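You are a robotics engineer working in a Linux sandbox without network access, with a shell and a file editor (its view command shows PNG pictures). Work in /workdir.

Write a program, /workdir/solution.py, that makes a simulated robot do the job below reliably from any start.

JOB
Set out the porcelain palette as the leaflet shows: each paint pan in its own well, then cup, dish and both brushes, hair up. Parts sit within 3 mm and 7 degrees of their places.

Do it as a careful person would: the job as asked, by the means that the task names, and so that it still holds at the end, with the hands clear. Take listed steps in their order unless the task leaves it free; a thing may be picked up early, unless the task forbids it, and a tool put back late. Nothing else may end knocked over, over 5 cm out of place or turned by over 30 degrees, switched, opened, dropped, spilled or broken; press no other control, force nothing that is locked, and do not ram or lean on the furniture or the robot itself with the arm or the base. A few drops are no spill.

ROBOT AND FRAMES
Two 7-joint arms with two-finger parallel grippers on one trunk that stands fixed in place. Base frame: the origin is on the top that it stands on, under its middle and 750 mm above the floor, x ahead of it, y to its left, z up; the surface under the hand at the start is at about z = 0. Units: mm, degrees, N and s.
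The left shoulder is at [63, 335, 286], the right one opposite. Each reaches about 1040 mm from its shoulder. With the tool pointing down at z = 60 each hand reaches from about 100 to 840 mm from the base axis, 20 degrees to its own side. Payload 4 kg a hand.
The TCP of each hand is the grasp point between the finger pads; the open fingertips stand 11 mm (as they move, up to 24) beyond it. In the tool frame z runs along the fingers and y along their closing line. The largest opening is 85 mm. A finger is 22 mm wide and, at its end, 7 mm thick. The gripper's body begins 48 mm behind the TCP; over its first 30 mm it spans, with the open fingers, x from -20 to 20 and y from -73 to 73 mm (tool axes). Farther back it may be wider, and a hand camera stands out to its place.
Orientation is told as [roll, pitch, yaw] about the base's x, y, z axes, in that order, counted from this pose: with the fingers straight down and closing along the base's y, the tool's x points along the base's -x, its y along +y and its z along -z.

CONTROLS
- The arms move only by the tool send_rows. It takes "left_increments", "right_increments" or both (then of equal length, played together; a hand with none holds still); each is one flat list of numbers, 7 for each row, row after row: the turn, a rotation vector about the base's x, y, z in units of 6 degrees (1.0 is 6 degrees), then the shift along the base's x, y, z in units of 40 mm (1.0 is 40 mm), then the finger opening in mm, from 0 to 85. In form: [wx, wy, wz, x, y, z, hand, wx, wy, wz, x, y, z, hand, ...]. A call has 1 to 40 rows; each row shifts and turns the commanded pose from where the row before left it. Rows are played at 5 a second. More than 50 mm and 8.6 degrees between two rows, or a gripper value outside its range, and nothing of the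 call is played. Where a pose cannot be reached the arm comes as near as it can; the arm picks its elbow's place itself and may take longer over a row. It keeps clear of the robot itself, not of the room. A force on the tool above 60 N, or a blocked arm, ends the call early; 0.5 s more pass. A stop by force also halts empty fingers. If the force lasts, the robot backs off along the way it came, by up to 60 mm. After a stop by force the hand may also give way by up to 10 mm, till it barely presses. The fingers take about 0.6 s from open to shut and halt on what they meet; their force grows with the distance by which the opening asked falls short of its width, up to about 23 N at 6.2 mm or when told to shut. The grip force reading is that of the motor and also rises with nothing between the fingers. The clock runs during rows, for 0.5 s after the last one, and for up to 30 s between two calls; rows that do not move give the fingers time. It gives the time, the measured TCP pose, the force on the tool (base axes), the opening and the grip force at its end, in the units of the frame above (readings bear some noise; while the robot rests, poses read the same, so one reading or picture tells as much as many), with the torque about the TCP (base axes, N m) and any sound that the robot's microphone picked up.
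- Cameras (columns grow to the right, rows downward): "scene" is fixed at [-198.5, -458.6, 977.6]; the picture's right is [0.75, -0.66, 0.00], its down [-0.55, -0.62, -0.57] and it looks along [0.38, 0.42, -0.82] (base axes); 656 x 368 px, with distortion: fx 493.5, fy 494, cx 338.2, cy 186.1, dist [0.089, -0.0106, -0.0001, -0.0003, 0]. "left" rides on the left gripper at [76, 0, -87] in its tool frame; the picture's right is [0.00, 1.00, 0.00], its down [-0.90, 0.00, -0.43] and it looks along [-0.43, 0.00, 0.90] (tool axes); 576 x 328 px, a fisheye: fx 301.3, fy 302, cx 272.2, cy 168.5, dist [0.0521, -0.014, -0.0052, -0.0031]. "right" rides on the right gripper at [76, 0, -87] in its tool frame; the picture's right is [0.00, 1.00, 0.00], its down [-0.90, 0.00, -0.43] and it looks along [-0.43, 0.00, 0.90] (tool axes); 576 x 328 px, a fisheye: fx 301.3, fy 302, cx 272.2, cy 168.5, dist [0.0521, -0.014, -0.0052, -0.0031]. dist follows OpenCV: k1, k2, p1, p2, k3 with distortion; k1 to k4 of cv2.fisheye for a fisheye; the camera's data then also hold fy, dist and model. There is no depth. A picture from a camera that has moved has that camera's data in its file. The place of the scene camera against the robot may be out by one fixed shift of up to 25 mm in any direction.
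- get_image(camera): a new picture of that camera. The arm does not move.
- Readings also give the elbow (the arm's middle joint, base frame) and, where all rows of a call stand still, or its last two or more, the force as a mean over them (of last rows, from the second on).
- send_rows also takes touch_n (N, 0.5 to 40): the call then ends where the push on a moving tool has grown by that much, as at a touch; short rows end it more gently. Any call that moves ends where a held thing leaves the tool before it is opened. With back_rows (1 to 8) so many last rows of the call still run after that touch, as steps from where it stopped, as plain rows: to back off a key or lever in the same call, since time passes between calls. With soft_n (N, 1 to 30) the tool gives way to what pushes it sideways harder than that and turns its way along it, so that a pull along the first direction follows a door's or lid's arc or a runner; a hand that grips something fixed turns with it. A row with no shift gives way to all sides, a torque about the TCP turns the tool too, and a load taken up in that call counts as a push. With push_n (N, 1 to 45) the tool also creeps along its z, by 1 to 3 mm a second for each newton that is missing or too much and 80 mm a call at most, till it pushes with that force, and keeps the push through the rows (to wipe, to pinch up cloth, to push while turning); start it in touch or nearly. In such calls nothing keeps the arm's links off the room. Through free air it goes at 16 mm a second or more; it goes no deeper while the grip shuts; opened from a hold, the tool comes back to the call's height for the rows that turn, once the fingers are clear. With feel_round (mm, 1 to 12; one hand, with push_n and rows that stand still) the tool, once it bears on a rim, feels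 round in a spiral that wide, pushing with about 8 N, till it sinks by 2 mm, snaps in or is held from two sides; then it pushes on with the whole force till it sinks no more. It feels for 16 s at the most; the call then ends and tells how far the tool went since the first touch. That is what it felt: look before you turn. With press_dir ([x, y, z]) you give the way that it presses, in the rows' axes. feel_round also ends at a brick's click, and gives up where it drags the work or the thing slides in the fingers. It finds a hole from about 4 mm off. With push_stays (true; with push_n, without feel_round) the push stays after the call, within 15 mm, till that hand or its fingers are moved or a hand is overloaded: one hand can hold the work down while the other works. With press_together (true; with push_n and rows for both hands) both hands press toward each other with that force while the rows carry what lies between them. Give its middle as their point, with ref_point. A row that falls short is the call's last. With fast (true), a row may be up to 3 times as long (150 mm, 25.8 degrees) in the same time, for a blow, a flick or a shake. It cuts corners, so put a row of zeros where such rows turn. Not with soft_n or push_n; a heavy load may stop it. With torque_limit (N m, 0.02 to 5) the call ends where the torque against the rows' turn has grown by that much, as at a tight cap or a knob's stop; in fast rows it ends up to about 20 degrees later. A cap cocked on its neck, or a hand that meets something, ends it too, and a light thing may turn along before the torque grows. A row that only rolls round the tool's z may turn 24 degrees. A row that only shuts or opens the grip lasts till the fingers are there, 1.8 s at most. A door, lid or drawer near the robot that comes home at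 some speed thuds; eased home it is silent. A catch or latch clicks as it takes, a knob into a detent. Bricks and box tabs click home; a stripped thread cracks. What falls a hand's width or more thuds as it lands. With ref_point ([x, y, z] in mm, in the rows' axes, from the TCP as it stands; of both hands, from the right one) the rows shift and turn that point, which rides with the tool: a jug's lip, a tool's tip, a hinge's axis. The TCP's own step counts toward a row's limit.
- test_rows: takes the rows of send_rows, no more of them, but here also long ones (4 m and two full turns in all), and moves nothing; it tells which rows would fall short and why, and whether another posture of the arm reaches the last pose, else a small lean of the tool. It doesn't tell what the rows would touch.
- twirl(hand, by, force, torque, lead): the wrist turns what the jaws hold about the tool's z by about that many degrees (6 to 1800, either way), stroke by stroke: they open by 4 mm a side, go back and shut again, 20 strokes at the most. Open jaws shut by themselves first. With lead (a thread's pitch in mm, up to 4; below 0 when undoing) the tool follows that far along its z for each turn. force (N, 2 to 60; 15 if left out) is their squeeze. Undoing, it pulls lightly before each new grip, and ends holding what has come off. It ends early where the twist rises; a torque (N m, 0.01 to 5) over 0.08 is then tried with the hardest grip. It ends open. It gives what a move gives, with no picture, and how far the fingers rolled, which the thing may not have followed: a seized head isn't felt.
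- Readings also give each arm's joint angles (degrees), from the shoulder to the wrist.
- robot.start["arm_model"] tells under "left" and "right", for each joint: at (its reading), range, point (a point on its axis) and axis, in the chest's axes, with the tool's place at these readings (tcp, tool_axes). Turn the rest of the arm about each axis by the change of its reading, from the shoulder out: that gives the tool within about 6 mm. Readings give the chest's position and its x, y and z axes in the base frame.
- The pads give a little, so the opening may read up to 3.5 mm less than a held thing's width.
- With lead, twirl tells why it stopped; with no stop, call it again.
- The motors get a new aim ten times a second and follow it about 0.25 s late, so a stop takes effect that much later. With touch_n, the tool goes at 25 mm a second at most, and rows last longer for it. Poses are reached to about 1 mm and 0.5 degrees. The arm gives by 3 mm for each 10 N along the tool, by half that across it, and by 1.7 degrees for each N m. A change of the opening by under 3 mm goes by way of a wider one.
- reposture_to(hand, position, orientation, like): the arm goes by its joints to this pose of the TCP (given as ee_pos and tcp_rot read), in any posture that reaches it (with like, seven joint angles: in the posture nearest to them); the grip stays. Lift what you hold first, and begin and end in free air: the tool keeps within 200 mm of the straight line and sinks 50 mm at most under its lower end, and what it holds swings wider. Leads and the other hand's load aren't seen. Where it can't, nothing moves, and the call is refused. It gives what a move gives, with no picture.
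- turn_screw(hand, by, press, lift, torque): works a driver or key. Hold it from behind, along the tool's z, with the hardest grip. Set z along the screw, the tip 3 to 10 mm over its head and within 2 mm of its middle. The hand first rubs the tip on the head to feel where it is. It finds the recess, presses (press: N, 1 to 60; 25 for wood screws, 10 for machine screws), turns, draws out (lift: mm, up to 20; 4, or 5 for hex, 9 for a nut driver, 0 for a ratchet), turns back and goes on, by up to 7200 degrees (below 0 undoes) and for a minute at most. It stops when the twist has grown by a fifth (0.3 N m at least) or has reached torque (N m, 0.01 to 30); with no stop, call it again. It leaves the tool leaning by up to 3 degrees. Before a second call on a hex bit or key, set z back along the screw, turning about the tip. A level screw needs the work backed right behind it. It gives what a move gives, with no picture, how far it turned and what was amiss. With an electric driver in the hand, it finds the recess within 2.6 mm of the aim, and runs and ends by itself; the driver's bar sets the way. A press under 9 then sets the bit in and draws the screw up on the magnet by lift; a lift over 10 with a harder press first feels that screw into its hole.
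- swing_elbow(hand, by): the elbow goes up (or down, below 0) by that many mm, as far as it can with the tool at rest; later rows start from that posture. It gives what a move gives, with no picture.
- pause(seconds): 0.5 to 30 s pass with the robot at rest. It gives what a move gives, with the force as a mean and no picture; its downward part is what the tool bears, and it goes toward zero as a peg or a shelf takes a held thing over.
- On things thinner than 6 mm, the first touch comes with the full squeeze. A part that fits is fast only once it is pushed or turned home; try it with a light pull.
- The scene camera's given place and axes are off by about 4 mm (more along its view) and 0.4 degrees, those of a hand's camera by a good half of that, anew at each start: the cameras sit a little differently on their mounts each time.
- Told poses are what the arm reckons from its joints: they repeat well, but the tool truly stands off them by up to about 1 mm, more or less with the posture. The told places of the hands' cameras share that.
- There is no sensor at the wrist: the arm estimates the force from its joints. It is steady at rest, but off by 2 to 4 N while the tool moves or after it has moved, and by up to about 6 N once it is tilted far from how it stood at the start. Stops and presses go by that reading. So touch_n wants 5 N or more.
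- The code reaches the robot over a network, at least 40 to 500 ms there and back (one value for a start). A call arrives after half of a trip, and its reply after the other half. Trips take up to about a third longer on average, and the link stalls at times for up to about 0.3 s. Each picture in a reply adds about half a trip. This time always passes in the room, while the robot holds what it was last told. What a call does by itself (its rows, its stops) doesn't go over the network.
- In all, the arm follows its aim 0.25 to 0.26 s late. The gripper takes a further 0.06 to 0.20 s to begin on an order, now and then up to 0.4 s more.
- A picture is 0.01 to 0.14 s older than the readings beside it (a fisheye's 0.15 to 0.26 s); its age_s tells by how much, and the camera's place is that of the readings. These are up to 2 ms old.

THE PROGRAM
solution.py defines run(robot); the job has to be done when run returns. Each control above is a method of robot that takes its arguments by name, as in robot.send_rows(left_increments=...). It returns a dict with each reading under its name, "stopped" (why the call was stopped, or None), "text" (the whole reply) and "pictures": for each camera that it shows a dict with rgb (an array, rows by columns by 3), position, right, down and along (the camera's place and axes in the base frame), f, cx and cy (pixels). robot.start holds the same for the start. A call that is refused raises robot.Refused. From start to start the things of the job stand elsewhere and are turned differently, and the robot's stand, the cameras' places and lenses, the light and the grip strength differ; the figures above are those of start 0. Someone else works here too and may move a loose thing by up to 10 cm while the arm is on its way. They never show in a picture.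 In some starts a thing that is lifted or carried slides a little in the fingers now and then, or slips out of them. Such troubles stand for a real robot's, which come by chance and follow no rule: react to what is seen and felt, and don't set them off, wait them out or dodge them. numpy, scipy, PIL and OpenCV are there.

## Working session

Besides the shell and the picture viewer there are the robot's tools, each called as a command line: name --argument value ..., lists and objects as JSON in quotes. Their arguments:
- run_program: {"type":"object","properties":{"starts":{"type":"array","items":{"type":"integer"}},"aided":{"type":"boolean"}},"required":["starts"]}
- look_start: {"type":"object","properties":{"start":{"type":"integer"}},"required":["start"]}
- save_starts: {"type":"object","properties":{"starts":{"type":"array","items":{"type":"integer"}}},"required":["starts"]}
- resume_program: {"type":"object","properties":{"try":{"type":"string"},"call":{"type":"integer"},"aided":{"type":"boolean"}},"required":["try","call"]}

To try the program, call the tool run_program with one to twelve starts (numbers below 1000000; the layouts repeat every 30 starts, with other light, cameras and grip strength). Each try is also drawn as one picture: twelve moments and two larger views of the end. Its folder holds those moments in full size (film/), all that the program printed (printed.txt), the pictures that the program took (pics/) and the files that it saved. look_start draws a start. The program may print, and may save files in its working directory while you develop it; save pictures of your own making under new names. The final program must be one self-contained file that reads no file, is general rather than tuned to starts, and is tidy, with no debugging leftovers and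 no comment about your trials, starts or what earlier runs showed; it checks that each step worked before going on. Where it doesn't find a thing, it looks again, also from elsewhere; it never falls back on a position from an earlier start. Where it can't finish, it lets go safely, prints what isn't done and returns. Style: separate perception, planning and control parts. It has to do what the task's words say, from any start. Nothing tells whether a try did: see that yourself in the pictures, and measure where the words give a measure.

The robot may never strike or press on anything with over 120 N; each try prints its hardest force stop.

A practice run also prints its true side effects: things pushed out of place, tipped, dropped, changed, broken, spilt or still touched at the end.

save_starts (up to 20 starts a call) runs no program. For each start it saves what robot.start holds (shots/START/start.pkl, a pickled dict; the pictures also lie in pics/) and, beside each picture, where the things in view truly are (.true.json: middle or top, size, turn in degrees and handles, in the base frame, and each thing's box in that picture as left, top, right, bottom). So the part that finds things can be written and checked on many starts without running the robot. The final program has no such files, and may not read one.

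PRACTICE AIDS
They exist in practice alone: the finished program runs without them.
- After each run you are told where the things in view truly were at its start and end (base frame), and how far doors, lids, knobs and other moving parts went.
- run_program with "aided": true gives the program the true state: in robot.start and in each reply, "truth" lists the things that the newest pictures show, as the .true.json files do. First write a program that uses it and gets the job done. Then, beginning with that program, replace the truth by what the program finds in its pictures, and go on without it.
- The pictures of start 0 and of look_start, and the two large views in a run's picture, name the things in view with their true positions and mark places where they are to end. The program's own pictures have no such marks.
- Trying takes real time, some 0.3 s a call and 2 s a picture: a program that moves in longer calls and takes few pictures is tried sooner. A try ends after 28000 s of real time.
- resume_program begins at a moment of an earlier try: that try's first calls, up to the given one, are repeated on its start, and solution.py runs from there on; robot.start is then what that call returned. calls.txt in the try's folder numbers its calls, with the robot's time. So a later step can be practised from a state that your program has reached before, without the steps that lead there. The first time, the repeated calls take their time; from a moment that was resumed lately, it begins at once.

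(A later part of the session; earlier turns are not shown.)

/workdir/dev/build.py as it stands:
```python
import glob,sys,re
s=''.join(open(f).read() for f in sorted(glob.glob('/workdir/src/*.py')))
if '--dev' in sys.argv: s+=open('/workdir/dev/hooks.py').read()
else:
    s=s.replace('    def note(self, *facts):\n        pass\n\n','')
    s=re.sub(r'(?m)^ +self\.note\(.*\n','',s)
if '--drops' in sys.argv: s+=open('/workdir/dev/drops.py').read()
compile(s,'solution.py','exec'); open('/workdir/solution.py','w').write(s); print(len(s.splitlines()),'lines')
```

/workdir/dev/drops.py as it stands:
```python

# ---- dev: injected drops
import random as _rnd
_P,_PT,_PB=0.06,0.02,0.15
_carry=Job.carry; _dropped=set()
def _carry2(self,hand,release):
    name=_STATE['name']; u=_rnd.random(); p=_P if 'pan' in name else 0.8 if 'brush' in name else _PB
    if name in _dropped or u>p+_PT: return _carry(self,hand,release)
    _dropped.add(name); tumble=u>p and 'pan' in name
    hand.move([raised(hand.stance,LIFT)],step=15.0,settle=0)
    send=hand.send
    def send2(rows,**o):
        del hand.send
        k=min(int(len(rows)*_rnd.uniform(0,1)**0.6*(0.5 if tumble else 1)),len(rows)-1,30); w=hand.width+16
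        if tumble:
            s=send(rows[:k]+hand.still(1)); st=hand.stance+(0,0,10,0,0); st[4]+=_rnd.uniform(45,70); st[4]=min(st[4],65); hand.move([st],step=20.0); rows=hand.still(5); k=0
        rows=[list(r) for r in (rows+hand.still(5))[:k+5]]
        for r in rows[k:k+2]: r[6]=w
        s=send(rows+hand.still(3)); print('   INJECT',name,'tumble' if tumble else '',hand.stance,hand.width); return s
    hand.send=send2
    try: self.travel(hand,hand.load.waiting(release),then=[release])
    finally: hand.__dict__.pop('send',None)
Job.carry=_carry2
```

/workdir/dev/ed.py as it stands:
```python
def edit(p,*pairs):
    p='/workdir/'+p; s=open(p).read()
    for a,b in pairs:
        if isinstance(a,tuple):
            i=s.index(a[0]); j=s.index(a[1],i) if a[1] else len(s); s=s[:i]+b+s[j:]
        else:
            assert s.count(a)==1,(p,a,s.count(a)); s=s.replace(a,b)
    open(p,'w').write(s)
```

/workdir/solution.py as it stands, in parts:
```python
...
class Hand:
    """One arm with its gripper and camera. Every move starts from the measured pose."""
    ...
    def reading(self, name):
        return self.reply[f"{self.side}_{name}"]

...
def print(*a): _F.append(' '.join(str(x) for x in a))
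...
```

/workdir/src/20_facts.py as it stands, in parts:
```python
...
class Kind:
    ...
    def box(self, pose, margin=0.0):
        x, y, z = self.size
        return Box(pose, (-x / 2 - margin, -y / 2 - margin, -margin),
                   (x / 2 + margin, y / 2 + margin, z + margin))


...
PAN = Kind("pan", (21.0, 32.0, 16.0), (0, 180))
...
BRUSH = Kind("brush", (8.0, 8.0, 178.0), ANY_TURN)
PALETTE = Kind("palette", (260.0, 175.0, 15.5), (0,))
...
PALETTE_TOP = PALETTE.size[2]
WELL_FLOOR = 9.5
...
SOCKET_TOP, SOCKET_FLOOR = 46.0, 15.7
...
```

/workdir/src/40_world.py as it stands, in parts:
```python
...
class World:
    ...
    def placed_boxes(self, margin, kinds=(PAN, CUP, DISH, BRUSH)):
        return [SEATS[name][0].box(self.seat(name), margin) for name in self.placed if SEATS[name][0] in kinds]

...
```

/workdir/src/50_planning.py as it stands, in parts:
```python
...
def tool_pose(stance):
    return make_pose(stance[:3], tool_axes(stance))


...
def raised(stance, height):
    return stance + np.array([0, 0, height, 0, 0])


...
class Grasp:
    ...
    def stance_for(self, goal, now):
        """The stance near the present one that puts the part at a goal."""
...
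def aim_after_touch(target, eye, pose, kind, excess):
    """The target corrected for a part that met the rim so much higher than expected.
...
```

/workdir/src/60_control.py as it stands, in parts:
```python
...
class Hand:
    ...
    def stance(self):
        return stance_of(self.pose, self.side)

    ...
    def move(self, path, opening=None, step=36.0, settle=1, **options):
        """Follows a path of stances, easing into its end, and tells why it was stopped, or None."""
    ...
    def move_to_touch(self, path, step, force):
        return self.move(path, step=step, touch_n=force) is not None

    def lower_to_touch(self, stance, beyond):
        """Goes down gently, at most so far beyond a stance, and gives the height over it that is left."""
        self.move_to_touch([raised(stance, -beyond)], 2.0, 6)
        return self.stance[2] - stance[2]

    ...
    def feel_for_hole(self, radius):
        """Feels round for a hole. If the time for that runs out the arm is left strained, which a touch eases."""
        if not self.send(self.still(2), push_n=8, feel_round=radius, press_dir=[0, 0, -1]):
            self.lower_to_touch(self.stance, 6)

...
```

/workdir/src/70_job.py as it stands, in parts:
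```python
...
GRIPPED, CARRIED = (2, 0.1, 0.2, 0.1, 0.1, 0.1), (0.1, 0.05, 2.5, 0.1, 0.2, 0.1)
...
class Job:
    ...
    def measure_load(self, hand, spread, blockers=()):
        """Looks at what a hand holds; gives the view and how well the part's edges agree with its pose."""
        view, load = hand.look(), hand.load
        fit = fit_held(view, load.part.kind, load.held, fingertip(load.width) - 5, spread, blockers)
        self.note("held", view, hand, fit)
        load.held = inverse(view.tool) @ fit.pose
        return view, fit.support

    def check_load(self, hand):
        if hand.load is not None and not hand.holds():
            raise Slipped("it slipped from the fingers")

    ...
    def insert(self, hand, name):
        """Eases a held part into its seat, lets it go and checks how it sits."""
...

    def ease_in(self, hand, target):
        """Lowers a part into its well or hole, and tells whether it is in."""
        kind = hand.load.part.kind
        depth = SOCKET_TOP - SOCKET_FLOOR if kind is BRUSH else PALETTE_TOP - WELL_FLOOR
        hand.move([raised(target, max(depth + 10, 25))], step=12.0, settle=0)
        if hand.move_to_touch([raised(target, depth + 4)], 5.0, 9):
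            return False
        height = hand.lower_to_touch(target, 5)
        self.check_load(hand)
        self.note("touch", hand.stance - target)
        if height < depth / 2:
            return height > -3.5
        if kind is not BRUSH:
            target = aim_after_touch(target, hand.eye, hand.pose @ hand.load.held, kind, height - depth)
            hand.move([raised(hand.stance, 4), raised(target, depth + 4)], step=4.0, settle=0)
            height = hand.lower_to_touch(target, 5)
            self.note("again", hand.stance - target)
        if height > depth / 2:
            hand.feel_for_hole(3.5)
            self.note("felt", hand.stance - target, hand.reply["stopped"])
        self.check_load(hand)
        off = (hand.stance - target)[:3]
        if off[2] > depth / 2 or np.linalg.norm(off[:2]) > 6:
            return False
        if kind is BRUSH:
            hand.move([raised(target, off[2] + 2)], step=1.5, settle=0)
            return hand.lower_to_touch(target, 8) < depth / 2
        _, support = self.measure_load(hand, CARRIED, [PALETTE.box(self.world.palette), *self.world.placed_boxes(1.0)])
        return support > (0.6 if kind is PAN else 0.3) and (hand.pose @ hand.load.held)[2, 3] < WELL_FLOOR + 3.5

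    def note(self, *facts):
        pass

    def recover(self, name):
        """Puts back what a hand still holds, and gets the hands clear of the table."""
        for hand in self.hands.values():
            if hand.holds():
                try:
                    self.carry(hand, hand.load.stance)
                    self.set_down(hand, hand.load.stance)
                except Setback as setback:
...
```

View /workdir/view/a.png

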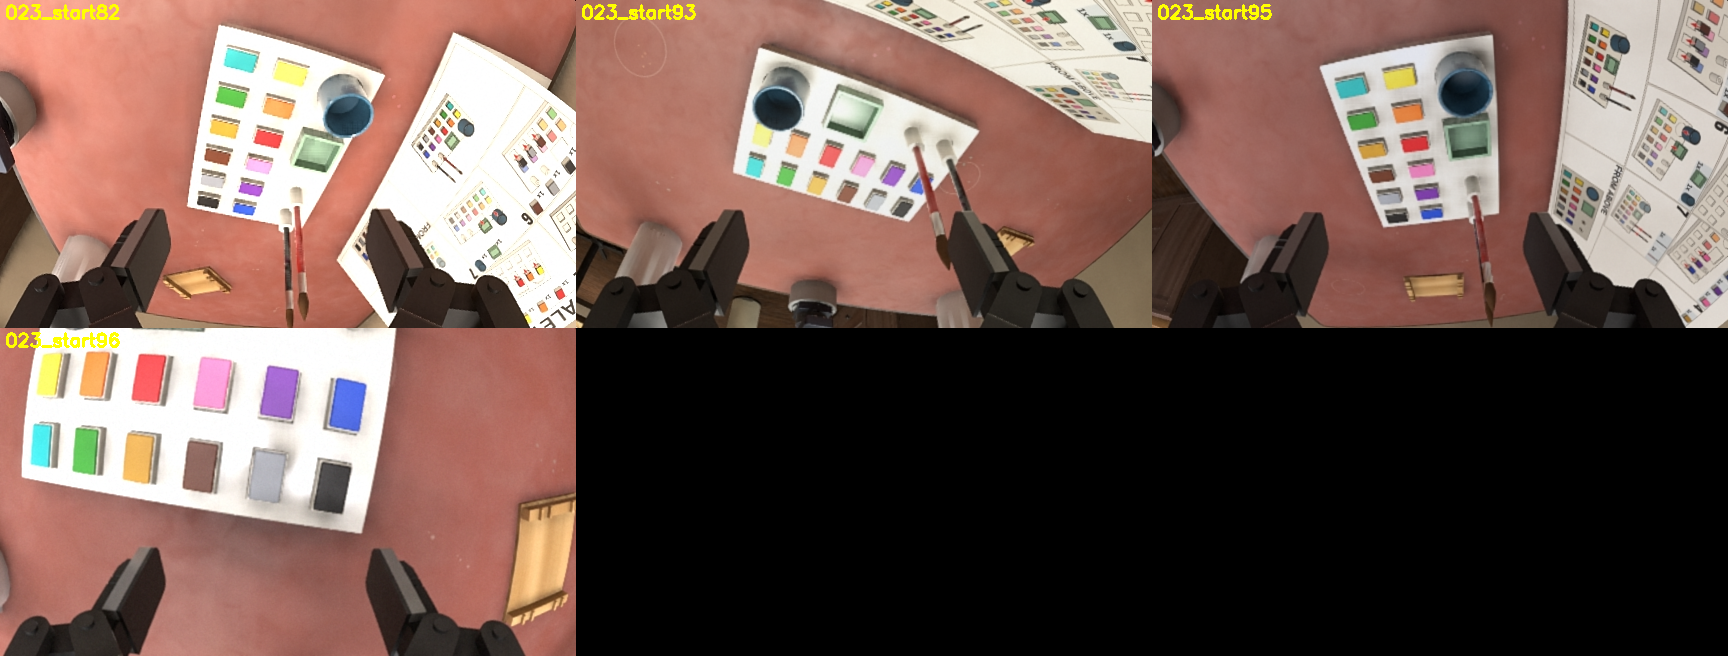

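```bash
cd /workdir && awk '/^ochre pan [0-9]/,/^brown pan [0-9]/' runs/023_start82/log.txt | cut -c1-220; echo; grep -n "black brush" runs/023_start95/log.txt | cut -c1-200; awk '/^black brush [0-9]/,/^review/' runs/023_start82/log.txt | cut -c1-220
```

```text
ochre pan 335.1
   pick left [ 241.95 -256.1    31.5   -40.94    0.  ] 43.0 pic 52 j3 -6.0
   gripped pic 53 w 20.9 d [-0.25  0.01 -0.07] [-0.  0.  0.] 24 26 true-est [ 0.22 -0.37  0.07] tilt 0
   over seat pic 54 w 20.9 d [ 0.02  0.05 -0.29] [ 0.   -0.06 -0.  ] 20 26 true-est [-0.19 -0.18 -0.34] tilt 0
   pal 345 353 345 353 [-0.09  0.06 -0.12  0.02  0.    0.02]
   touch [0.18 0.14 3.1  0.25 0.02]
   again [ 0.84 -0.12  5.1  -0.05  0.32]
   felt [ 1.84 -0.52  5.1  -0.55 -1.18] stopped in row 3 (left hand): the force on the tool changed by as much
ochre pan: it doesn't go into its seat
   STOP left 381.1 stopped in row 7 (left hand): the held thing left the tool; the commanded pose is now the measured one [289.8 -92.8  91.8 -20.   -0.6] 0.0
ochre pan: it slipped from the fingers
   lost pic 55 [289.8 -92.8  91.8 -20.   -0.6] {'name': 'ochre paint pan', 'centre': [290.0, -96.0, 27.0], 'size': [21.0, 32.0, 16.0], 'yaw': 4.0, 'tilt': 90, 'foot_top_z': [16.0, 37.0]}
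   glimpse pic 56 [289.95 -95.87  30.56] 90 0.36
   stray pics [57, 58, 59] (array([289.19, -93.8 ,  27.26]), 95) share 0.39 true ([290.0, -96.0, 27.0], 90)
   pick left [ 287.35  -99.63   46.98 -107.43  -32.  ] 54.0 pic 59 j3 -14.5
   unwind left [-125.    2. -126.   72.    2.  109.   -0.] [ 11.  -3.   9.  74.   0. 109.  -2.]
   pick left [198.55 -63.01  31.5  -75.77   0.  ] 43.0 pic 60 j3 -23.7
   gripped pic 61 w 20.9 d [-0.3   0.04 -0.04] [-0.   -0.02  0.  ] 22 24 true-est [ 0.16 -0.03  0.03] tilt 0
   over seat pic 62 w 20.9 d [-0.02  0.03  2.55] [-0.    0.03  0.  ] 22 24 true-est [-0.08 -0.18  0.48] tilt 1
   pal 339 354 339 354 [ 0.05 -0.09  0.11  0.   -0.    0.01]
   touch [ 0.63  0.34  0.17 -0.06 -0.39]
   placed pic 63 (array([-0.53,  0.17,  7.5 ]), 0)
   seating ochre pan True pic 63 30 40 [-0.75  0.48  0.04  0.09  0.   -0.88]
brown pan 470.9

183:black brush 637.8
190:   seating black brush True pic 88 53 54 [ 0.62  0.35 -0.03  0.05 -0.42  0.  ]
212:   seating black brush True pic 89 52 54 [-0.25  0.19 -0.05  0.71  0.33 -0.  ]
black brush 693.6
   unwind right [110. -28.  59.  75.  27. 117. -41.] [ 16.  -3.  13.  74.   1. 109.  -3.]
   pick right [ 256.46 -379.68   36.78   33.99  -30.  ] 30.0 pic 95 j3 17.3
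   gripped pic 96 w 7.9 d [-0.31 -0.    0.22] [-0. -0.  0.] 10 10
   over seat pic 97 w 7.9 d [-7.27 -0.07  3.75] [0.   0.01 0.  ] 4 10
black brush: it has shifted in the fingers
   pick right [ 256.3  -379.5    36.78   32.92  -30.  ] 30.0 pic 98 j3 15.4
   gripped pic 99 w 7.9 d [-0.43 -0.    0.31] [-0.   -0.01  0.  ] 9 10
   over seat pic 100 w 7.9 d [ 0.03 -0.11  0.07] [-0. -0. -0.] 10 10
   pal 179 231 177 231 [-0.03 -0.71  0.34 -0.02  0.03 -0.06]
   touch [ 0.35  0.   -0.19  0.1  -0.11]
   placed pic 101 None
   seating black brush True pic 101 46 56 [-0.77  0.1   0.14  0.06  0.27 -0.  ]
review 773.0
```

```bash
cd /workdir && awk '$2>333 && $2<383' runs/023_start82/calls.txt; sed -n '/^def aim_after_touch/,/^def /p' src/50_planning.py; grep -h -A3 "^   touch" runs/01[4-7]*/log.txt runs/023*/log.txt | grep -B1 -A2 "^   again" | grep -v "^--" | cut -c1-150 | head -150
```

```text
206 333.2 s send_rows
207 335.1 s send_rows
208 335.2 s get_image
209 335.6 s test_rows
210 338.7 s send_rows
211 338.9 s get_image
212 339.4 s test_rows
213 340.5 s send_rows
214 343.2 s send_rows
215 344.8 s send_rows
216 345.0 s get_image
217 346.8 s send_rows
218 346.9 s test_rows
219 350.8 s send_rows
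220 351.0 s get_image
221 352.4 s send_rows
222 354.1 s send_rows
223 355.9 s send_rows
224 356.9 s send_rows
225 358.7 s send_rows
226 376.0 s send_rows
227 377.2 s send_rows
228 378.9 s send_rows
229 379.0 s test_rows
230 381.1 s send_rows
231 381.2 s get_image
232 382.8 s send_rows
def aim_after_touch(target, eye, pose, kind, excess):
    """The target corrected for a part that met the rim so much higher than expected.

    A picture tells the direction of a part well and its distance badly, so the part truly is
    that much lower along the line of sight.
    """
    sight = carry(pose, Z * kind.size[2]) - eye
    return target + np.r_[sight / sight[2] * np.clip(excess, -2, 2), 0, 0]


def release_opening(width):
   touch [ 0.64  0.53  5.46 -0.1   0.02]
   again [ 0.33  0.02  0.2   0.1  -0.08]
   over seat pic 46 w 21.1 d [-0.   -0.    0.03] [ 0.    0.01 -0.01] 16 16 true-est [-0.24  0.36  0.03] tilt 0
   placed pic 47 (array([-0.4 ,  0.33,  7.5 ]), 0)
   touch [ 0.2  -0.39  4.87 -0.3  -0.06]
   again [ 0.3   0.58  0.7   0.2  -0.06]
   over seat pic 51 w 20.9 d [0.   0.02 0.09] [ 0.   -0.05 -0.  ] 17 18 true-est [-0.26  1.06  0.  ] tilt 0
   placed pic 52 (array([-0.44,  0.8 ,  7.5 ]), 0)
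   touch [ 0.57 -0.22  5.29  0.16 -0.15]
   again [-0.03 -0.14  0.9  -0.24  0.15]
   over seat pic 68 w 21.1 d [-0.   -0.03  0.15] [-0.    0.06 -0.  ] 17 18 true-est [0.06 0.07 0.38] tilt 0
   placed pic 69 (array([-0.23,  0.42,  7.5 ]), 0)
   touch [0.22 0.31 4.64 0.24 0.01]
   again [ 0.4   0.07  0.7  -0.26  0.01]
   over seat pic 63 w 20.8 d [-0.01  0.02 -0.03] [ 0.    0.09 -0.  ] 16 18 true-est [-0.04  0.11 -0.22] tilt 0
   placed pic 64 (array([ 0.01, -0.64,  7.5 ]), 0)
   touch [-0.27  0.53  5.79  0.17 -0.12]
   again [ 0.08 -0.38  0.2  -0.33  0.18]
   over seat pic 50 w 21.3 d [ 0.   -0.05  0.07] [ 0.   -0.03 -0.  ] 17 18 true-est [-0.49 -0.13  0.47] tilt 0
   placed pic 51 (array([ 0.31, -0.46,  7.5 ]), 0)
   touch [ 0.44  0.02  5.01 -0.1   0.27]
   again [-0.39 -0.    0.9   0.2  -0.23]
   over seat pic 70 w 20.8 d [-0.    0.03  0.02] [-0.   -0.02  0.  ] 18 18 true-est [ 0.36 -0.36  0.52] tilt 0
   placed pic 71 (array([-0.75, -0.31,  7.5 ]), 0)
   touch [ 0.07 -0.13  4.47  0.09 -0.25]
   again [-0.03  0.3   1.6   0.13  0.45]
   over seat pic 56 w 31.8 d [-0.01  0.03  0.01] [-0.    0.    0.01] 24 24 true-est [ 0.1  0.3 -0.6] tilt 1
   placed pic 57 (array([-0.72, -0.28,  7.5 ]), 0)
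   touch [0.31 0.77 5.49 0.01 0.01]
   again [ 0.26 -0.28  0.8  -0.   -0.19]
   over seat pic 26 w 20.8 d [-0.02  0.07  0.03] [-0.    0.03  0.  ] 16 16 true-est [-0.65  0.18 -0.32] tilt 0
   placed pic 27 (array([ 0.37, -0.85,  7.5 ]), 0)
   touch [ 0.32  0.05  4.91  0.14 -0.03]
   again [ 0.51 -0.    5.8  -0.36  0.07]
   felt [ 0.21 -1.    1.1   0.15  0.77] stopped in row 2 (right hand): it sank and bears again, or is held fro
   over seat pic 57 w 20.8 d [-0.01  0.25  0.18] [-0.    0.08  0.  ] 16 18 true-est [-0.35  0.14 -0.44] tilt 1
   touch [ 0.42 -0.26  5.85 -0.06 -0.1 ]
   again [ 0.07  0.07  0.8  -0.08  0.  ]
   over seat pic 70 w 20.8 d [ 0.04 -0.    0.17] [ 0.    0.11 -0.  ] 16 18 true-est [ 0.23 -0.44  0.58] tilt 0
   placed pic 71 (array([-0.44,  0.04,  7.5 ]), 0)
   touch [ 0.39 -0.62  5.61 -0.17 -0.3 ]
   again [ 0.13 -0.09  0.6   0.13  0.3 ]
   over seat pic 30 w 20.8 d [-0.    0.03  0.  ] [-0.    0.04  0.01] 18 18 true-est [0.   0.06 0.59] tilt 0
   placed pic 31 (array([0.17, 0.07, 7.5 ]), 0)
   touch [ 0.01  0.4   5.3  -0.11 -0.09]
   again [ 0.59 -0.08  0.3  -0.01 -0.09]
   over seat pic 47 w 20.8 d [ 0.    0.02 -0.09] [-0.   -0.02  0.  ] 16 16 true-est [ 0.36 -0.34  0.29] tilt 0
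   placed pic 48 (array([ 0.19, -0.16,  7.5 ]), 0)
   touch [ 0.06  0.29  4.8  -0.23 -0.1 ]
   again [-0.17  0.58  1.1   0.27 -0.1 ]
   over seat pic 64 w 20.8 d [-0.    0.07 -0.01] [-0.    0.03  0.01] 18 18 true-est [ 0.63 -0.33  0.23] tilt 0
   placed pic 65 (array([0.29, 0.37, 7.5 ]), 0)
   touch [-0.16 -0.17  4.52 -0.28 -0.28]
   again [ 0.31 -0.44  1.3   0.22  0.12]
   over seat pic 22 w 32.0 d [-0.   -0.    0.15] [ 0.    0.02 -0.01] 24 24 true-est [1.19 0.45 0.35] tilt 0
   placed pic 23 (array([ 0.66, -0.25,  7.5 ]), 0)
   touch [0.11 0.65 5.02 0.32 0.01]
   again [ 0.12 -0.23  0.7  -0.18  0.11]
   over seat pic 47 w 21.1 d [-0.    0.09  0.02] [ 0.    0.07 -0.  ] 16 16 true-est [0.18 0.24 0.43] tilt 1
   placed pic 48 (array([ 0.35, -0.42,  7.5 ]), 0)
   touch [ 0.15  0.67  5.29 -0.04  0.  ]
   again [ 0.66 -0.01  0.6   0.41  0.4 ]
   over seat pic 56 w 20.8 d [0.02 0.05 0.06] [-0.    0.09  0.  ] 16 18 true-est [-0.49 -0.75  0.56] tilt 1
   placed pic 57 (array([-0.7 , -0.49,  7.5 ]), 0)
   touch [ 0.51 -0.59  4.65  0.01  0.1 ]
   again [ 0.82 -0.33  1.2   0.01  0.1 ]
   over seat pic 61 w 20.8 d [-0.    0.02  0.1 ] [-0.   0.1 -0. ] 17 18 true-est [-0.34  0.46  0.5 ] tilt 0
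   placed pic 62 (array([ 0.92, -0.58,  7.5 ]), 0)
   touch [0.4  0.59 3.4  0.26 0.07]
   again [-0.   -1.83  5.3  -0.17  0.27]
   felt [-0.   -2.43  4.   -0.04 -0.03] None
purple pan: it doesn't go into its seat
   touch [ 0.27 -0.29  4.9  -0.03  0.25]
   again [ 0.11  0.01  0.8  -0.03 -0.15]
   over seat pic 43 w 20.8 d [-0.   -0.07  0.07] [ 0.    0.05 -0.  ] 16 18 true-est [-0.06  0.67  0.13] tilt 1
   placed pic 44 (array([ 0.76, -0.77,  7.5 ]), 0)
   touch [-0.2  -0.73  5.11 -0.07 -0.  ]
   again [-0.02 -0.16  0.6  -0.07 -0.  ]
   over seat pic 56 w 20.8 d [ 0.    0.   -0.13] [-0.   -0.01  0.  ] 16 16 true-est [ 0.03 -0.3   0.52] tilt 0
   placed pic 57 (array([-0.18, -0.67,  7.5 ]), 0)
   touch [-0.18 -0.25  4.44  0.34  0.  ]
   again [ 0.92 -0.01  0.5  -0.04  0.2 ]
   over seat pic 73 w 21.1 d [-0.14 -0.03 -0.73] [-0.   -0.08  0.  ] 16 18 true-est [0.45 0.69 0.18] tilt 0
   placed pic 74 (array([-0.32, -0.18,  7.5 ]), 0)
   touch [ 0.28 -0.08  3.88  0.   -0.  ]
   again [-0.89 -0.35  0.88  0.    0.3 ]
   over seat pic 83 w 49.3 d [-0.01  0.13 -0.03] [ 0.01 -0.06 -0.  ] 46 70 true-est [ 0.98 -0.62 -1.36] tilt 0
   placed pic 84 (array([-0.28,  0.21, 25.5 ]), 0)
   touch [ 0.32  0.03  5.47 -0.22 -0.03]
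   again [0.15 0.26 1.   0.28 0.37]
   over seat pic 22 w 20.8 d [ 0.    0.02 -0.02] [ 0.   -0.03 -0.  ] 16 18 true-est [0.19 0.66 0.63] tilt 1
   placed pic 23 (array([0.61, 0.72, 7.5 ]), 0)
   touch [ 0.46  0.55  5.21 -0.18 -0.31]
   again [ 0.22  0.24  0.6  -0.18  0.09]
   over seat pic 36 w 21.2 d [ 0.   -0.07 -0.04] [ 0.    0.01 -0.  ] 18 18 true-est [-0.5   0.08  0.5 ] tilt 1
   placed pic 37 (array([-0.42,  0.84,  7.5 ]), 0)
   touch [-0.07 -0.4   5.28  0.24  0.04]
   again [-0.35  0.42  0.6  -0.06 -0.26]
   over seat pic 53 w 21.2 d [-0.01  0.02 -0.09] [-0.    0.06  0.  ] 16 18 true-est [ 0.15 -0.73  0.34] tilt 0
   placed pic 54 (array([1.07, 0.3 , 7.5 ]), 0)
   touch [ 0.47 -0.05  5.15  0.36 -0.01]
   again [ 0.12 -0.28  0.5  -0.14  0.09]
   over seat pic 46 w 21.1 d [-0.   -0.02 -0.01] [ 0.    0.03 -0.01] 16 16 true-est [ 0.25 -0.38  0.26] tilt 0
   placed pic 47 (array([-0.47, -0.1 ,  7.5 ]), 0)
   touch [ 0.33  0.12  4.93 -0.08 -0.18]
   again [-0.24 -0.37  0.8   0.13 -0.08]
   over seat pic 51 w 20.9 d [-0.   -0.03  0.11] [-0.    0.09 -0.  ] 18 18 true-est [-0.44 -0.31  0.39] tilt 0
   placed pic 52 (array([-0.1, -0.9,  7.5]), 0)
   touch [0.42 0.18 5.17 0.11 0.09]
   again [ 0.2   0.67  0.8   0.11 -0.01]
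   over seat pic 56 w 21.1 d [-0.   -0.02 -0.04] [-0.    0.02  0.  ] 16 16 true-est [ 0.06 -0.25  0.58] tilt 0
   placed pic 57 (array([ 0.1 , -0.14,  7.5 ]), 0)
   touch [-0.11  0.33  5.13 -0.09 -0.21]
   again [-0.34  0.14  1.   -0.05  0.09]
   over seat pic 65 w 21.1 d [ 0.   -0.03  0.  ] [-0.   -0.    0.01] 16 16 true-est [-0.15  0.03  0.84] tilt 1
   placed pic 66 (array([0.34, 0.27, 7.5 ]), 0)
   touch [-0.53 -1.    5.83 -0.12 -0.23]
   again [-0.13  0.28  0.    0.08 -0.03]
   over seat pic 34 w 21.1 d [ 0.   -0.02  0.09] [ 0.   -0.03 -0.  ] 17 18 true-est [-0.41  0.13  0.19] tilt 0
   placed pic 35 (array([ 0.25, -0.83,  7.5 ]), 0)
   touch [ 0.28 -0.35  4.99  0.14  0.02]
   again [-0.29 -0.66  0.3  -0.36  0.02]
   over seat pic 55 w 20.8 d [-0.01 -0.02  0.03] [-0.    0.09  0.  ] 17 18 true-est [-0.24 -0.    0.06] tilt 0
   placed pic 56 (array([ 0.28, -0.32,  7.5 ]), 0)
   touch [0.28 0.17 5.39 0.14 0.2 ]
   again [ 0.32  0.01  6.2  -0.39 -0.2 ]
   felt [-0.38  0.21  0.5  -0.02  0.2 ] stopped in row 2 (right hand): it sank and bears again, or is held fro
   over seat pic 26 w 20.8 d [-0.01  0.03  0.  ] [-0.   -0.07  0.  ] 16 18 true-est [ 0.7  -0.07  0.17] tilt 0
   touch [-0.23  0.21  4.84  0.02 -0.2 ]
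   again [ 0.13  0.12  6.5   0.04 -0.1 ]
   felt [0.13 0.52 0.8  0.15 0.4 ] stopped in row 2 (right hand): it sank and bears again, or is held fro
   over seat pic 35 w 20.8 d [ 0.    0.06 -0.05] [-0.    0.1   0.01] 18 18 true-est [ 0.36 -0.65  0.34] tilt 0
   touch [-0.2  -0.44  5.63 -0.17 -0.25]
   again [ 0.19 -0.02  0.5  -0.07  0.05]
   over seat pic 44 w 21.2 d [ 0.   -0.05  0.09] [ 0.   -0.04 -0.  ] 16 16 true-est [ 0.18 -0.01  0.55] tilt 0
   placed pic 45 (array([-0.1 , -0.04,  7.5 ]), 0)
   touch [-0.06  0.28  5.26  0.22 -0.36]
   again [-0.13  0.25  1.3  -0.28  0.34]
   over seat pic 53 w 20.8 d [-0.  0.  0.] [-0.    0.05  0.  ] 16 16 true-est [0.72 0.49 0.52] tilt 1
   placed pic 54 (array([-0.32, -0.54,  7.5 ]), 0)
   touch [ 0.33  0.14  5.64 -0.09 -0.08]
   again [-0.21  0.11 -0.2   0.3  -0.08]
   over seat pic 93 w 50.0 d [0.14 0.03 0.34] [-0.    0.01  0.01] 17 33 true-est [ 0.34 -0.47 -1.25] tilt 0
   placed pic 94 (array([ 0.08, -0.58, 10.5 ]), 0)
   touch [ 0.4   0.38  5.24 -0.1   0.03]
   again [-0.29 -0.12  0.4  -0.1   0.03]
   over seat pic 26 w 21.2 d [-0.    0.   -0.09] [-0.    0.06  0.  ] 18 18 true-est [-0.78  0.15  0.44] tilt 0
   placed pic 27 (array([0.01, 1.08, 7.5 ]), 0)
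   touch [ 0.06 -0.57  5.08 -0.   -0.3 ]
   again [0.05 0.39 6.3  0.   0.  ]
```

```bash
cd /workdir && python3 dev/build.py && cat >> solution.py <<'EOF'


def run(robot):
    np.set_printoptions(suppress=True, precision=1)
    hand = Hand(robot, "left"); hand.asked_opening = 0.0
    print(hand.stance, hand.reading("contact_force"), hand.width)
    print([t for t in robot.get_image(camera="left")["truth"] if "ochre" in t["name"]])
EOF
```

```text
2296 lines
```

resume_program --try "023_start82" --call 223 --aided true

```text
start 82: the program ran to its end; ended at 356 s after 2 calls; force stops 0; side effects: pa pan gold is still touched; picture: runs/024_start82/film.png
truly, at the start (base frame, mm): porcelain palette middle [374.0, -15.0, 23.0], turned -96.0 degrees; yellow paint pan middle [462.0, -185.0, 8.0], turned 80.0 degrees; orange paint pan middle [506.0, 21.0, 8.0], turned -20.0 degrees; red paint pan middle [163.0, -18.0, 8.0], turned -164.0 degrees; pink paint pan middle [489.0, 160.0, 8.0], turned 79.0 degrees; purple paint pan middle [383.0, 262.0, 8.0], turned 155.0 degrees; blue paint pan middle [386.0, -217.0, 8.0], turned -63.0 degrees; teal paint pan middle [226.0, 39.0, 8.0], turned -175.0 degrees; green paint pan middle [207.0, -94.0, 8.0], turned -65.0 degrees; ochre paint pan middle [243.0, -255.0, 8.0], turned -131.0 degrees; brown paint pan middle [303.0, -222.0, 8.0], turned -116.0 degrees; grey paint pan middle [375.0, 193.0, 8.0], turned 176.0 degrees; black paint pan middle [527.0, 266.0, 8.0], turned 20.0 degrees; water cup middle [207.0, 128.0, 25.0], turned -158.0 degrees; mixing dish middle [117.0, 189.0, 10.0], turned 126.0 degrees; red mop brush middle [299.0, -411.0, 20.0], turned -56.0 degrees
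truly, at the end (base frame, mm): porcelain palette middle [374.0, -15.0, 23.0], turned -96.0 degrees; yellow paint pan middle [376.0, 88.0, 17.0], turned 84.0 degrees; orange paint pan middle [372.0, 47.0, 17.0], turned -96.0 degrees; red paint pan middle [368.0, 6.0, 17.0], turned -96.0 degrees; pink paint pan middle [363.0, -35.0, 17.0], turned 83.0 degrees; purple paint pan middle [359.0, -76.0, 17.0], turned 83.0 degrees; blue paint pan middle [355.0, -116.0, 17.0], turned -96.0 degrees; teal paint pan middle [326.0, 93.0, 17.0], turned -97.0 degrees; green paint pan middle [321.0, 52.0, 17.0], turned -96.0 degrees; ochre paint pan middle [317.0, 12.0, 17.0], turned -96.0 degrees; brown paint pan middle [303.0, -222.0, 8.0], turned -116.0 degrees; grey paint pan middle [375.0, 193.0, 8.0], turned 176.0 degrees; black paint pan middle [527.0, 266.0, 8.0], turned 20.0 degrees; water cup middle [207.0, 128.0, 25.0], turned -158.0 degrees; mixing dish middle [117.0, 189.0, 10.0], turned 126.0 degrees; red mop brush middle [299.0, -411.0, 20.0], turned -56.0 degrees
[317.6  11.6  44.8  -6.1   0.1] [-0.7, 1.5, 1.4] 20.9
[{'name': 'ochre paint pan', 'centre': [317.0, 12.0, 17.0], 'size': [21.0, 32.0, 16.0], 'yaw': -96.0, 'tilt': 0, 'foot_top_z': [10.0, 25.0]}]
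```

```bash
cd /workdir && sed -n '/^class Grasp/,/^class Move/p' src/50_planning.py; grep -n "WELL_FLOOR\|SOCKET_FLOOR" src/*.py
```

```text
class Grasp:
    """A hand on a part: its stance, the width between the pads, and the part's pose in the tool."""
    part: Part
    side: str
    stance: np.ndarray
    width: float
    held: np.ndarray
    cost: float
    opening: float

    @property
    def hover(self):
        return backed_off(self.stance, HOVER_DISTANCE)

    @property
    def balls(self):
        return np.r_[hand_balls(self.width), load_balls(self.part.kind, self.held)]

    def waiting(self, release):
        """The stance over a release at which the part is clear of the palette and is looked at."""
        pose = tool_pose(release) @ self.held
        above = raised(release, max(WAITING_HEIGHTS[self.part.kind] - pose[2, 3], 30))
        return backed_off(above, 60) if self.part.kind is BRUSH and tilt_of(pose) < 25 else above

    def upright_lean(self):
        """The hand's lean at which the part stands upright."""
        return math.degrees(math.atan2(self.held[0, 2], -self.held[2, 2]))

    def righting(self):
        """The lean at which to let a fallen part go, and its cost; None if no lean helps.

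        The part is to come to rest as it should, or else on a face a quarter turn nearer to that.
        """
        lean = self.stance[4]
        to_go, cost = wrap(self.upright_lean() - lean), self.cost
        if self.part.kind is BRUSH or abs(to_go) > 110:
            to_go -= math.copysign(90, to_go)
            cost += 3 * (self.width < max(self.part.kind.size[:2]))
        reached = float(np.clip(lean + to_go, -30, 50))
        short = abs(lean + to_go - reached)
        if short > 26 or abs(self.held[1, 2]) > 0.7:
            return None
        return reached, cost + (reached / 35) ** 2 + (short / 10) ** 2

    def is_like(self, other):
        return self.side == other.side and np.abs(self.stance - other.stance).max() < 6

    def tool_for_upright(self, goal, bearing):
        """The tool's pose, at a bearing, that stands the part upright at a goal."""
        axes = tool_axes([0, 0, 0, bearing, self.upright_lean()])
        return make_pose(place_of(goal) - axes @ place_of(self.held), axes)

    def stance_for(self, goal, now):
        """The stance near the present one that puts the part at a goal."""
        kind = self.part.kind
        if kind is BRUSH and goal[2, 2] > 0.9:
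            return stance_of(self.tool_for_upright(goal, now[3]), self.side)
        turns = {CUP: [yaw_of(inverse(goal) @ tool_pose(now) @ self.held)], BRUSH: [0]}.get(kind, kind.same_at)
        poses = [goal @ turn(Z * angle) @ inverse(self.held) for angle in turns]
        stance = min((stance_of(pose, self.side) for pose in poses), key=lambda stance: abs(stance[3] - now[3]))
        stance[:3] += place_of(goal) - place_of(tool_pose(stance) @ self.held)
        return stance


@dataclass
class Move:
src/20_facts.py:28:WELL_FLOOR = 9.5
src/20_facts.py:30:SOCKET_TOP, SOCKET_FLOOR = 46.0, 15.7
src/20_facts.py:50:SEATS = {name: (PAN, shift(41.0 * (index % 6 - 2.5), -8.5 - 51.0 * (index // 6), WELL_FLOOR))
src/20_facts.py:52:SEATS["cup"] = (CUP, shift(-92.0, 51.5, WELL_FLOOR))
src/20_facts.py:53:SEATS["dish"] = (DISH, shift(-18.0, 51.5, WELL_FLOOR))
src/20_facts.py:54:SEATS["red brush"] = (BRUSH, shift(56.0, 51.5, SOCKET_FLOOR))
src/20_facts.py:55:SEATS["black brush"] = (BRUSH, shift(100.0, 51.5, SOCKET_FLOOR))
src/70_job.py:424:        depth = SOCKET_TOP - SOCKET_FLOOR if kind is BRUSH else PALETTE_TOP - WELL_FLOOR
src/70_job.py:449:        return support > (0.6 if kind is PAN else 0.3) and (hand.pose @ hand.load.held)[2, 3] < WELL_FLOOR + 3.5
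```

```bash
cd /workdir && cat > /tmp/e.py <<'EOF'
import sys; sys.path.insert(0,'/workdir/dev')
from ed import edit
edit('src/20_facts.py',('''SOCKET_TOP, SOCKET_FLOOR = 46.0, 15.7
''','''SOCKET_TOP, SOCKET_FLOOR = 46.0, 15.7
WELL_DEPTH, HOLE_DEPTH = PALETTE_TOP - WELL_FLOOR, SOCKET_TOP - SOCKET_FLOOR
'''))
edit('src/70_job.py',(('    def ease_in(self, hand, target):','    def note(self'),'''    def ease_in(self, hand, target):
        """Lowers a part into its well or hole, and tells whether it is in."""
        is_brush = hand.load.part.kind is BRUSH
        depth = HOLE_DEPTH if is_brush else WELL_DEPTH
        hand.move([raised(target, max(depth + 10, 25))], step=12.0, settle=0)
        if hand.move_to_touch([raised(target, depth + 4)], 5.0, 9):
            return False
        height = hand.lower_to_touch(target, 5)
        self.check_load(hand)
        self.note("touch", hand.stance - target)
        if height < depth / 2:
            return height > -3.5
        return self.work_into_hole(hand, target) if is_brush else self.work_into_well(hand, target)

    def work_into_hole(self, hand, target):
        """Gets a brush in that has met the top of its socket."""
        hand.feel_for_hole(3.5)
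        self.note("felt", hand.stance - target, hand.reply["stopped"])
        self.check_load(hand)
        off = (hand.stance - target)[:3]
        if off[2] > HOLE_DEPTH / 2 or np.linalg.norm(off[:2]) > 6:
            return False
        hand.move([raised(target, off[2] + 2)], step=1.5, settle=0)
        return hand.lower_to_touch(target, 8) < HOLE_DEPTH / 2

    def work_into_well(self, hand, target):
        """Gets a part in that has touched too high: it has met the rim, or has slid down in the fingers."""
        load = hand.load
        seat = tool_pose(target) @ load.held
        if self.shows_sunk(hand):
            return True
        target = load.stance_for(seat, hand.stance)
        excess = hand.stance[2] - target[2] - WELL_DEPTH
        target = aim_after_touch(target, hand.eye, hand.pose @ load.held, load.part.kind, excess)
        hand.move([raised(hand.stance, 4), raised(target, WELL_DEPTH + 4)], step=4.0, settle=0)
        height = hand.lower_to_touch(target, 5)
        self.note("again", hand.stance - target)
        if height > WELL_DEPTH / 2:
            hand.feel_for_hole(3.5)
            self.note("felt", hand.stance - target, hand.reply["stopped"])
        self.check_load(hand)
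        return np.linalg.norm((hand.stance - target)[:2]) < 6 and self.shows_sunk(hand)

    def shows_sunk(self, hand):
        """Whether a picture shows the part that a hand holds down in a well."""
        world, load = self.world, hand.load
        _, support = self.measure_load(hand, CARRIED, [PALETTE.box(world.palette), *world.placed_boxes(1.0)])
        height = (hand.pose @ load.held)[2, 3] - WELL_FLOOR
        return support > (0.6 if load.part.kind is PAN else 0.3) and height < WELL_DEPTH / 2

'''))
EOF
python3 /tmp/e.py && python3 dev/build.py && python3 dev/lint.py; python3 dev/build.py --dev; cat src/50_planning.py | sed -n 1,140p
```

```text
2316 lines
undefined set()
2436 lines
# ----------------------------------------------------------------------------
# Planning
# ----------------------------------------------------------------------------
# The fingers always close along a level line, so five numbers, a stance, give the tool's pose:
# x, y and z of the TCP, the bearing of the camera's side, and the lean of the fingers toward it.

HOVER_DISTANCE = 70.0
LIFT = 52.0  # clears all that stands on the table
WAITING_HEIGHTS = {PAN: LIFT, CUP: LIFT, DISH: 66.0, BRUSH: 54.0}
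BRUSH_GRIP_AT = 65.0
GRIP_HEIGHTS = {PAN: 7.5, DISH: 9.0, CUP: 28.0}


def tool_axes(stances):
    bearing, lean = np.radians(np.asarray(stances, float)[..., 3:]).T
    ahead = np.stack([np.cos(bearing), np.sin(bearing), 0 * bearing], -1)
    cosine, sine = np.cos(lean)[..., None], np.sin(lean)[..., None]
    return np.stack([cosine * ahead + sine * Z, np.cross(ahead, Z), sine * ahead - cosine * Z], -1)


def tool_pose(stance):
    return make_pose(stance[:3], tool_axes(stance))


def stance_of(pose, side):
    """The stance nearest to a pose, its bearing within half a turn of the arm's own."""
    ahead = unit(np.cross(Z, pose[:3, 1]))
    outward = bearing_of(pose[:3, 3] - WRIST_TO_TCP * pose[:3, 2] - SHOULDERS[side])
    lean = math.degrees(math.atan2(pose[:3, 2] @ ahead, -pose[2, 2]))
    return np.array([*pose[:3, 3], outward + wrap(bearing_of(ahead) - outward), lean])


def raised(stance, height):
    return stance + np.array([0, 0, height, 0, 0])


def backed_off(stance, distance):
    return stance - np.r_[tool_axes(stance)[:, 2] * distance, 0, 0]


def stance_with_camera_over(point, height, bearing, lean):
    """A stance from which the hand's camera, at a height over a point, has it in the middle of its picture."""
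    axes = tool_axes([0, 0, 0, bearing, lean])
    sight = axes @ (-0.36, 0, 0.93)
    return np.r_[point + sight * height / sight[2] - axes @ (76, 0, -87), bearing, lean]


def parking_stance(side):
    return np.array([340.0, SIDES[side] * 320.0, 500.0, 0.0, 0.0])


def survey_stances(side):
    """Stances from which one hand's camera sees its half of the table."""
    mirror = (1, SIDES[side], 1, SIDES[side], 1)
    return np.array([(330, 325, 330, 10, 0), (500, 320, 330, 0, 0), (480, 60, 330, -20, 0),
                     (320, 100, 330, -40, 0), (330, 260, 330, 80, 0)], float) * mirror


def search_points(table, first):
    """Points to look at for a lost part: round a likely place, then all over the table."""
    (_, right), (far, left) = table
    points = [np.array([x, y, 0]) for x in np.arange(120, far - 80, 170) for y in np.arange(right + 120, left, 190)]
    if first is None:
        return sorted(points, key=lambda point: point[1])
    return [first * (1, 1, 0)] * 3 + sorted(points, key=lambda point: np.linalg.norm(point - first))


def in_steps(stances, length, angle):
    """A path cut into steps of at most that length and angle, without its first stance."""
    steps = []
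    for start, end in zip(stances, stances[1:]):
        change = end - start
        count = math.ceil(max(np.linalg.norm(change[:3]) / length, np.linalg.norm(change[3:]) / angle, 1e-6))
        steps += [start + change * step / count for step in range(1, count + 1)]
    return np.array(steps)


def arm_posture(side, stances):
    """The wrist, and the elbow when it stands upright, for each stance."""
    wrist = stances[:, :3] - WRIST_TO_TCP * tool_axes(stances)[:, :, 2]
    span = np.linalg.norm(wrist - SHOULDERS[side], axis=1, keepdims=True)
    toward = (wrist - SHOULDERS[side]) / span
    along = np.minimum((span ** 2 + UPPER_ARM ** 2 - FOREARM ** 2) / (2 * span), UPPER_ARM)
    upward = unit(Z - toward * toward[:, 2:])
    return wrist, SHOULDERS[side] + toward * along + upward * np.sqrt(UPPER_ARM ** 2 - along ** 2)


def strain(side, stances):
    """How near each stance takes the arm to its limits: 0 is at ease, over 1 is out of range."""
    stances = np.atleast_2d(stances)
    wrist, elbow = arm_posture(side, stances)
    _, closing, fingers = tool_axes(stances).transpose(2, 0, 1)
    reach, forearm = wrist - SHOULDERS[side], unit(wrist - elbow)
    span = np.linalg.norm(reach, axis=1)
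    outward = signed_angles(X, reach * (1, 1, 0), Z)
    hinge = unit(np.cross(forearm, fingers))
    bend = signed_angles(forearm, fingers, hinge)
    forearm_roll = signed_angles(unit(np.cross(Z, reach)), hinge, forearm)
    hand_roll = signed_angles(hinge, -closing, fingers)
    return np.max([0 * span, (320 - span) / 58, (span - 640) / 75, (bend - 92) / 20,
                   (np.abs(hand_roll) * np.minimum(bend / 25, 1) - 115) / 50,
                   (np.abs(wrap(forearm_roll + hand_roll)) - 90) / 55,
                   (np.abs(stances[:, 3] - outward) - 90) / 60, (np.abs(outward) - 90) / 30], 0)


def hand_balls(opening):
    """Balls (x, y, z, radius) that fill the hand and its camera up to the wrist, in the tool's frame."""
    tip, gap = fingertip(opening), opening / 2
    finger = [(x, gap + 3.5, tip - back, 3.5) for x in (-7.5, 0, 7.5) for back in (3.5, 11, 19)]
    finger += [(x, gap + out, tip - back, radius) for x in (-5, 5)
               for out, back, radius in ((6, 29, 9), (13, 45, 15), (19, 62, 20))]
    finger.append((0, 28 + gap / 3, -72, 28))
    body = [(0, 0, -85, 42), (0, 0, -125, 48), (45, 0, -112, 30), (80, 0, -97, 34), (42, 0, -165, 46)]
    body += [(0, 0, -back, 52) for back in (170, 215, 260, WRIST_TO_TCP)]
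    return np.array(finger + [(x, -y, z, radius) for x, y, z, radius in finger] + body)


def load_balls(kind, held):
    """Points all over a held thing, as balls without size."""
    x, y, z = kind.size
    spans = [np.linspace(low, high, math.ceil((high - low) / 20) + 1)
             for low, high in ((-x / 2, x / 2), (-y / 2, y / 2), (0, z))]
    points = carry(held, list(itertools.product(*spans)))
    return np.c_[points, np.zeros(len(points))]


@dataclass(eq=False)
class Grasp:
    """A hand on a part: its stance, the width between the pads, and the part's pose in the tool."""
    part: Part
    side: str
    stance: np.ndarray
    width: float
    held: np.ndarray
    cost: float
    opening: float

    @property
    def hover(self):
        return backed_off(self.stance, HOVER_DISTANCE)
```

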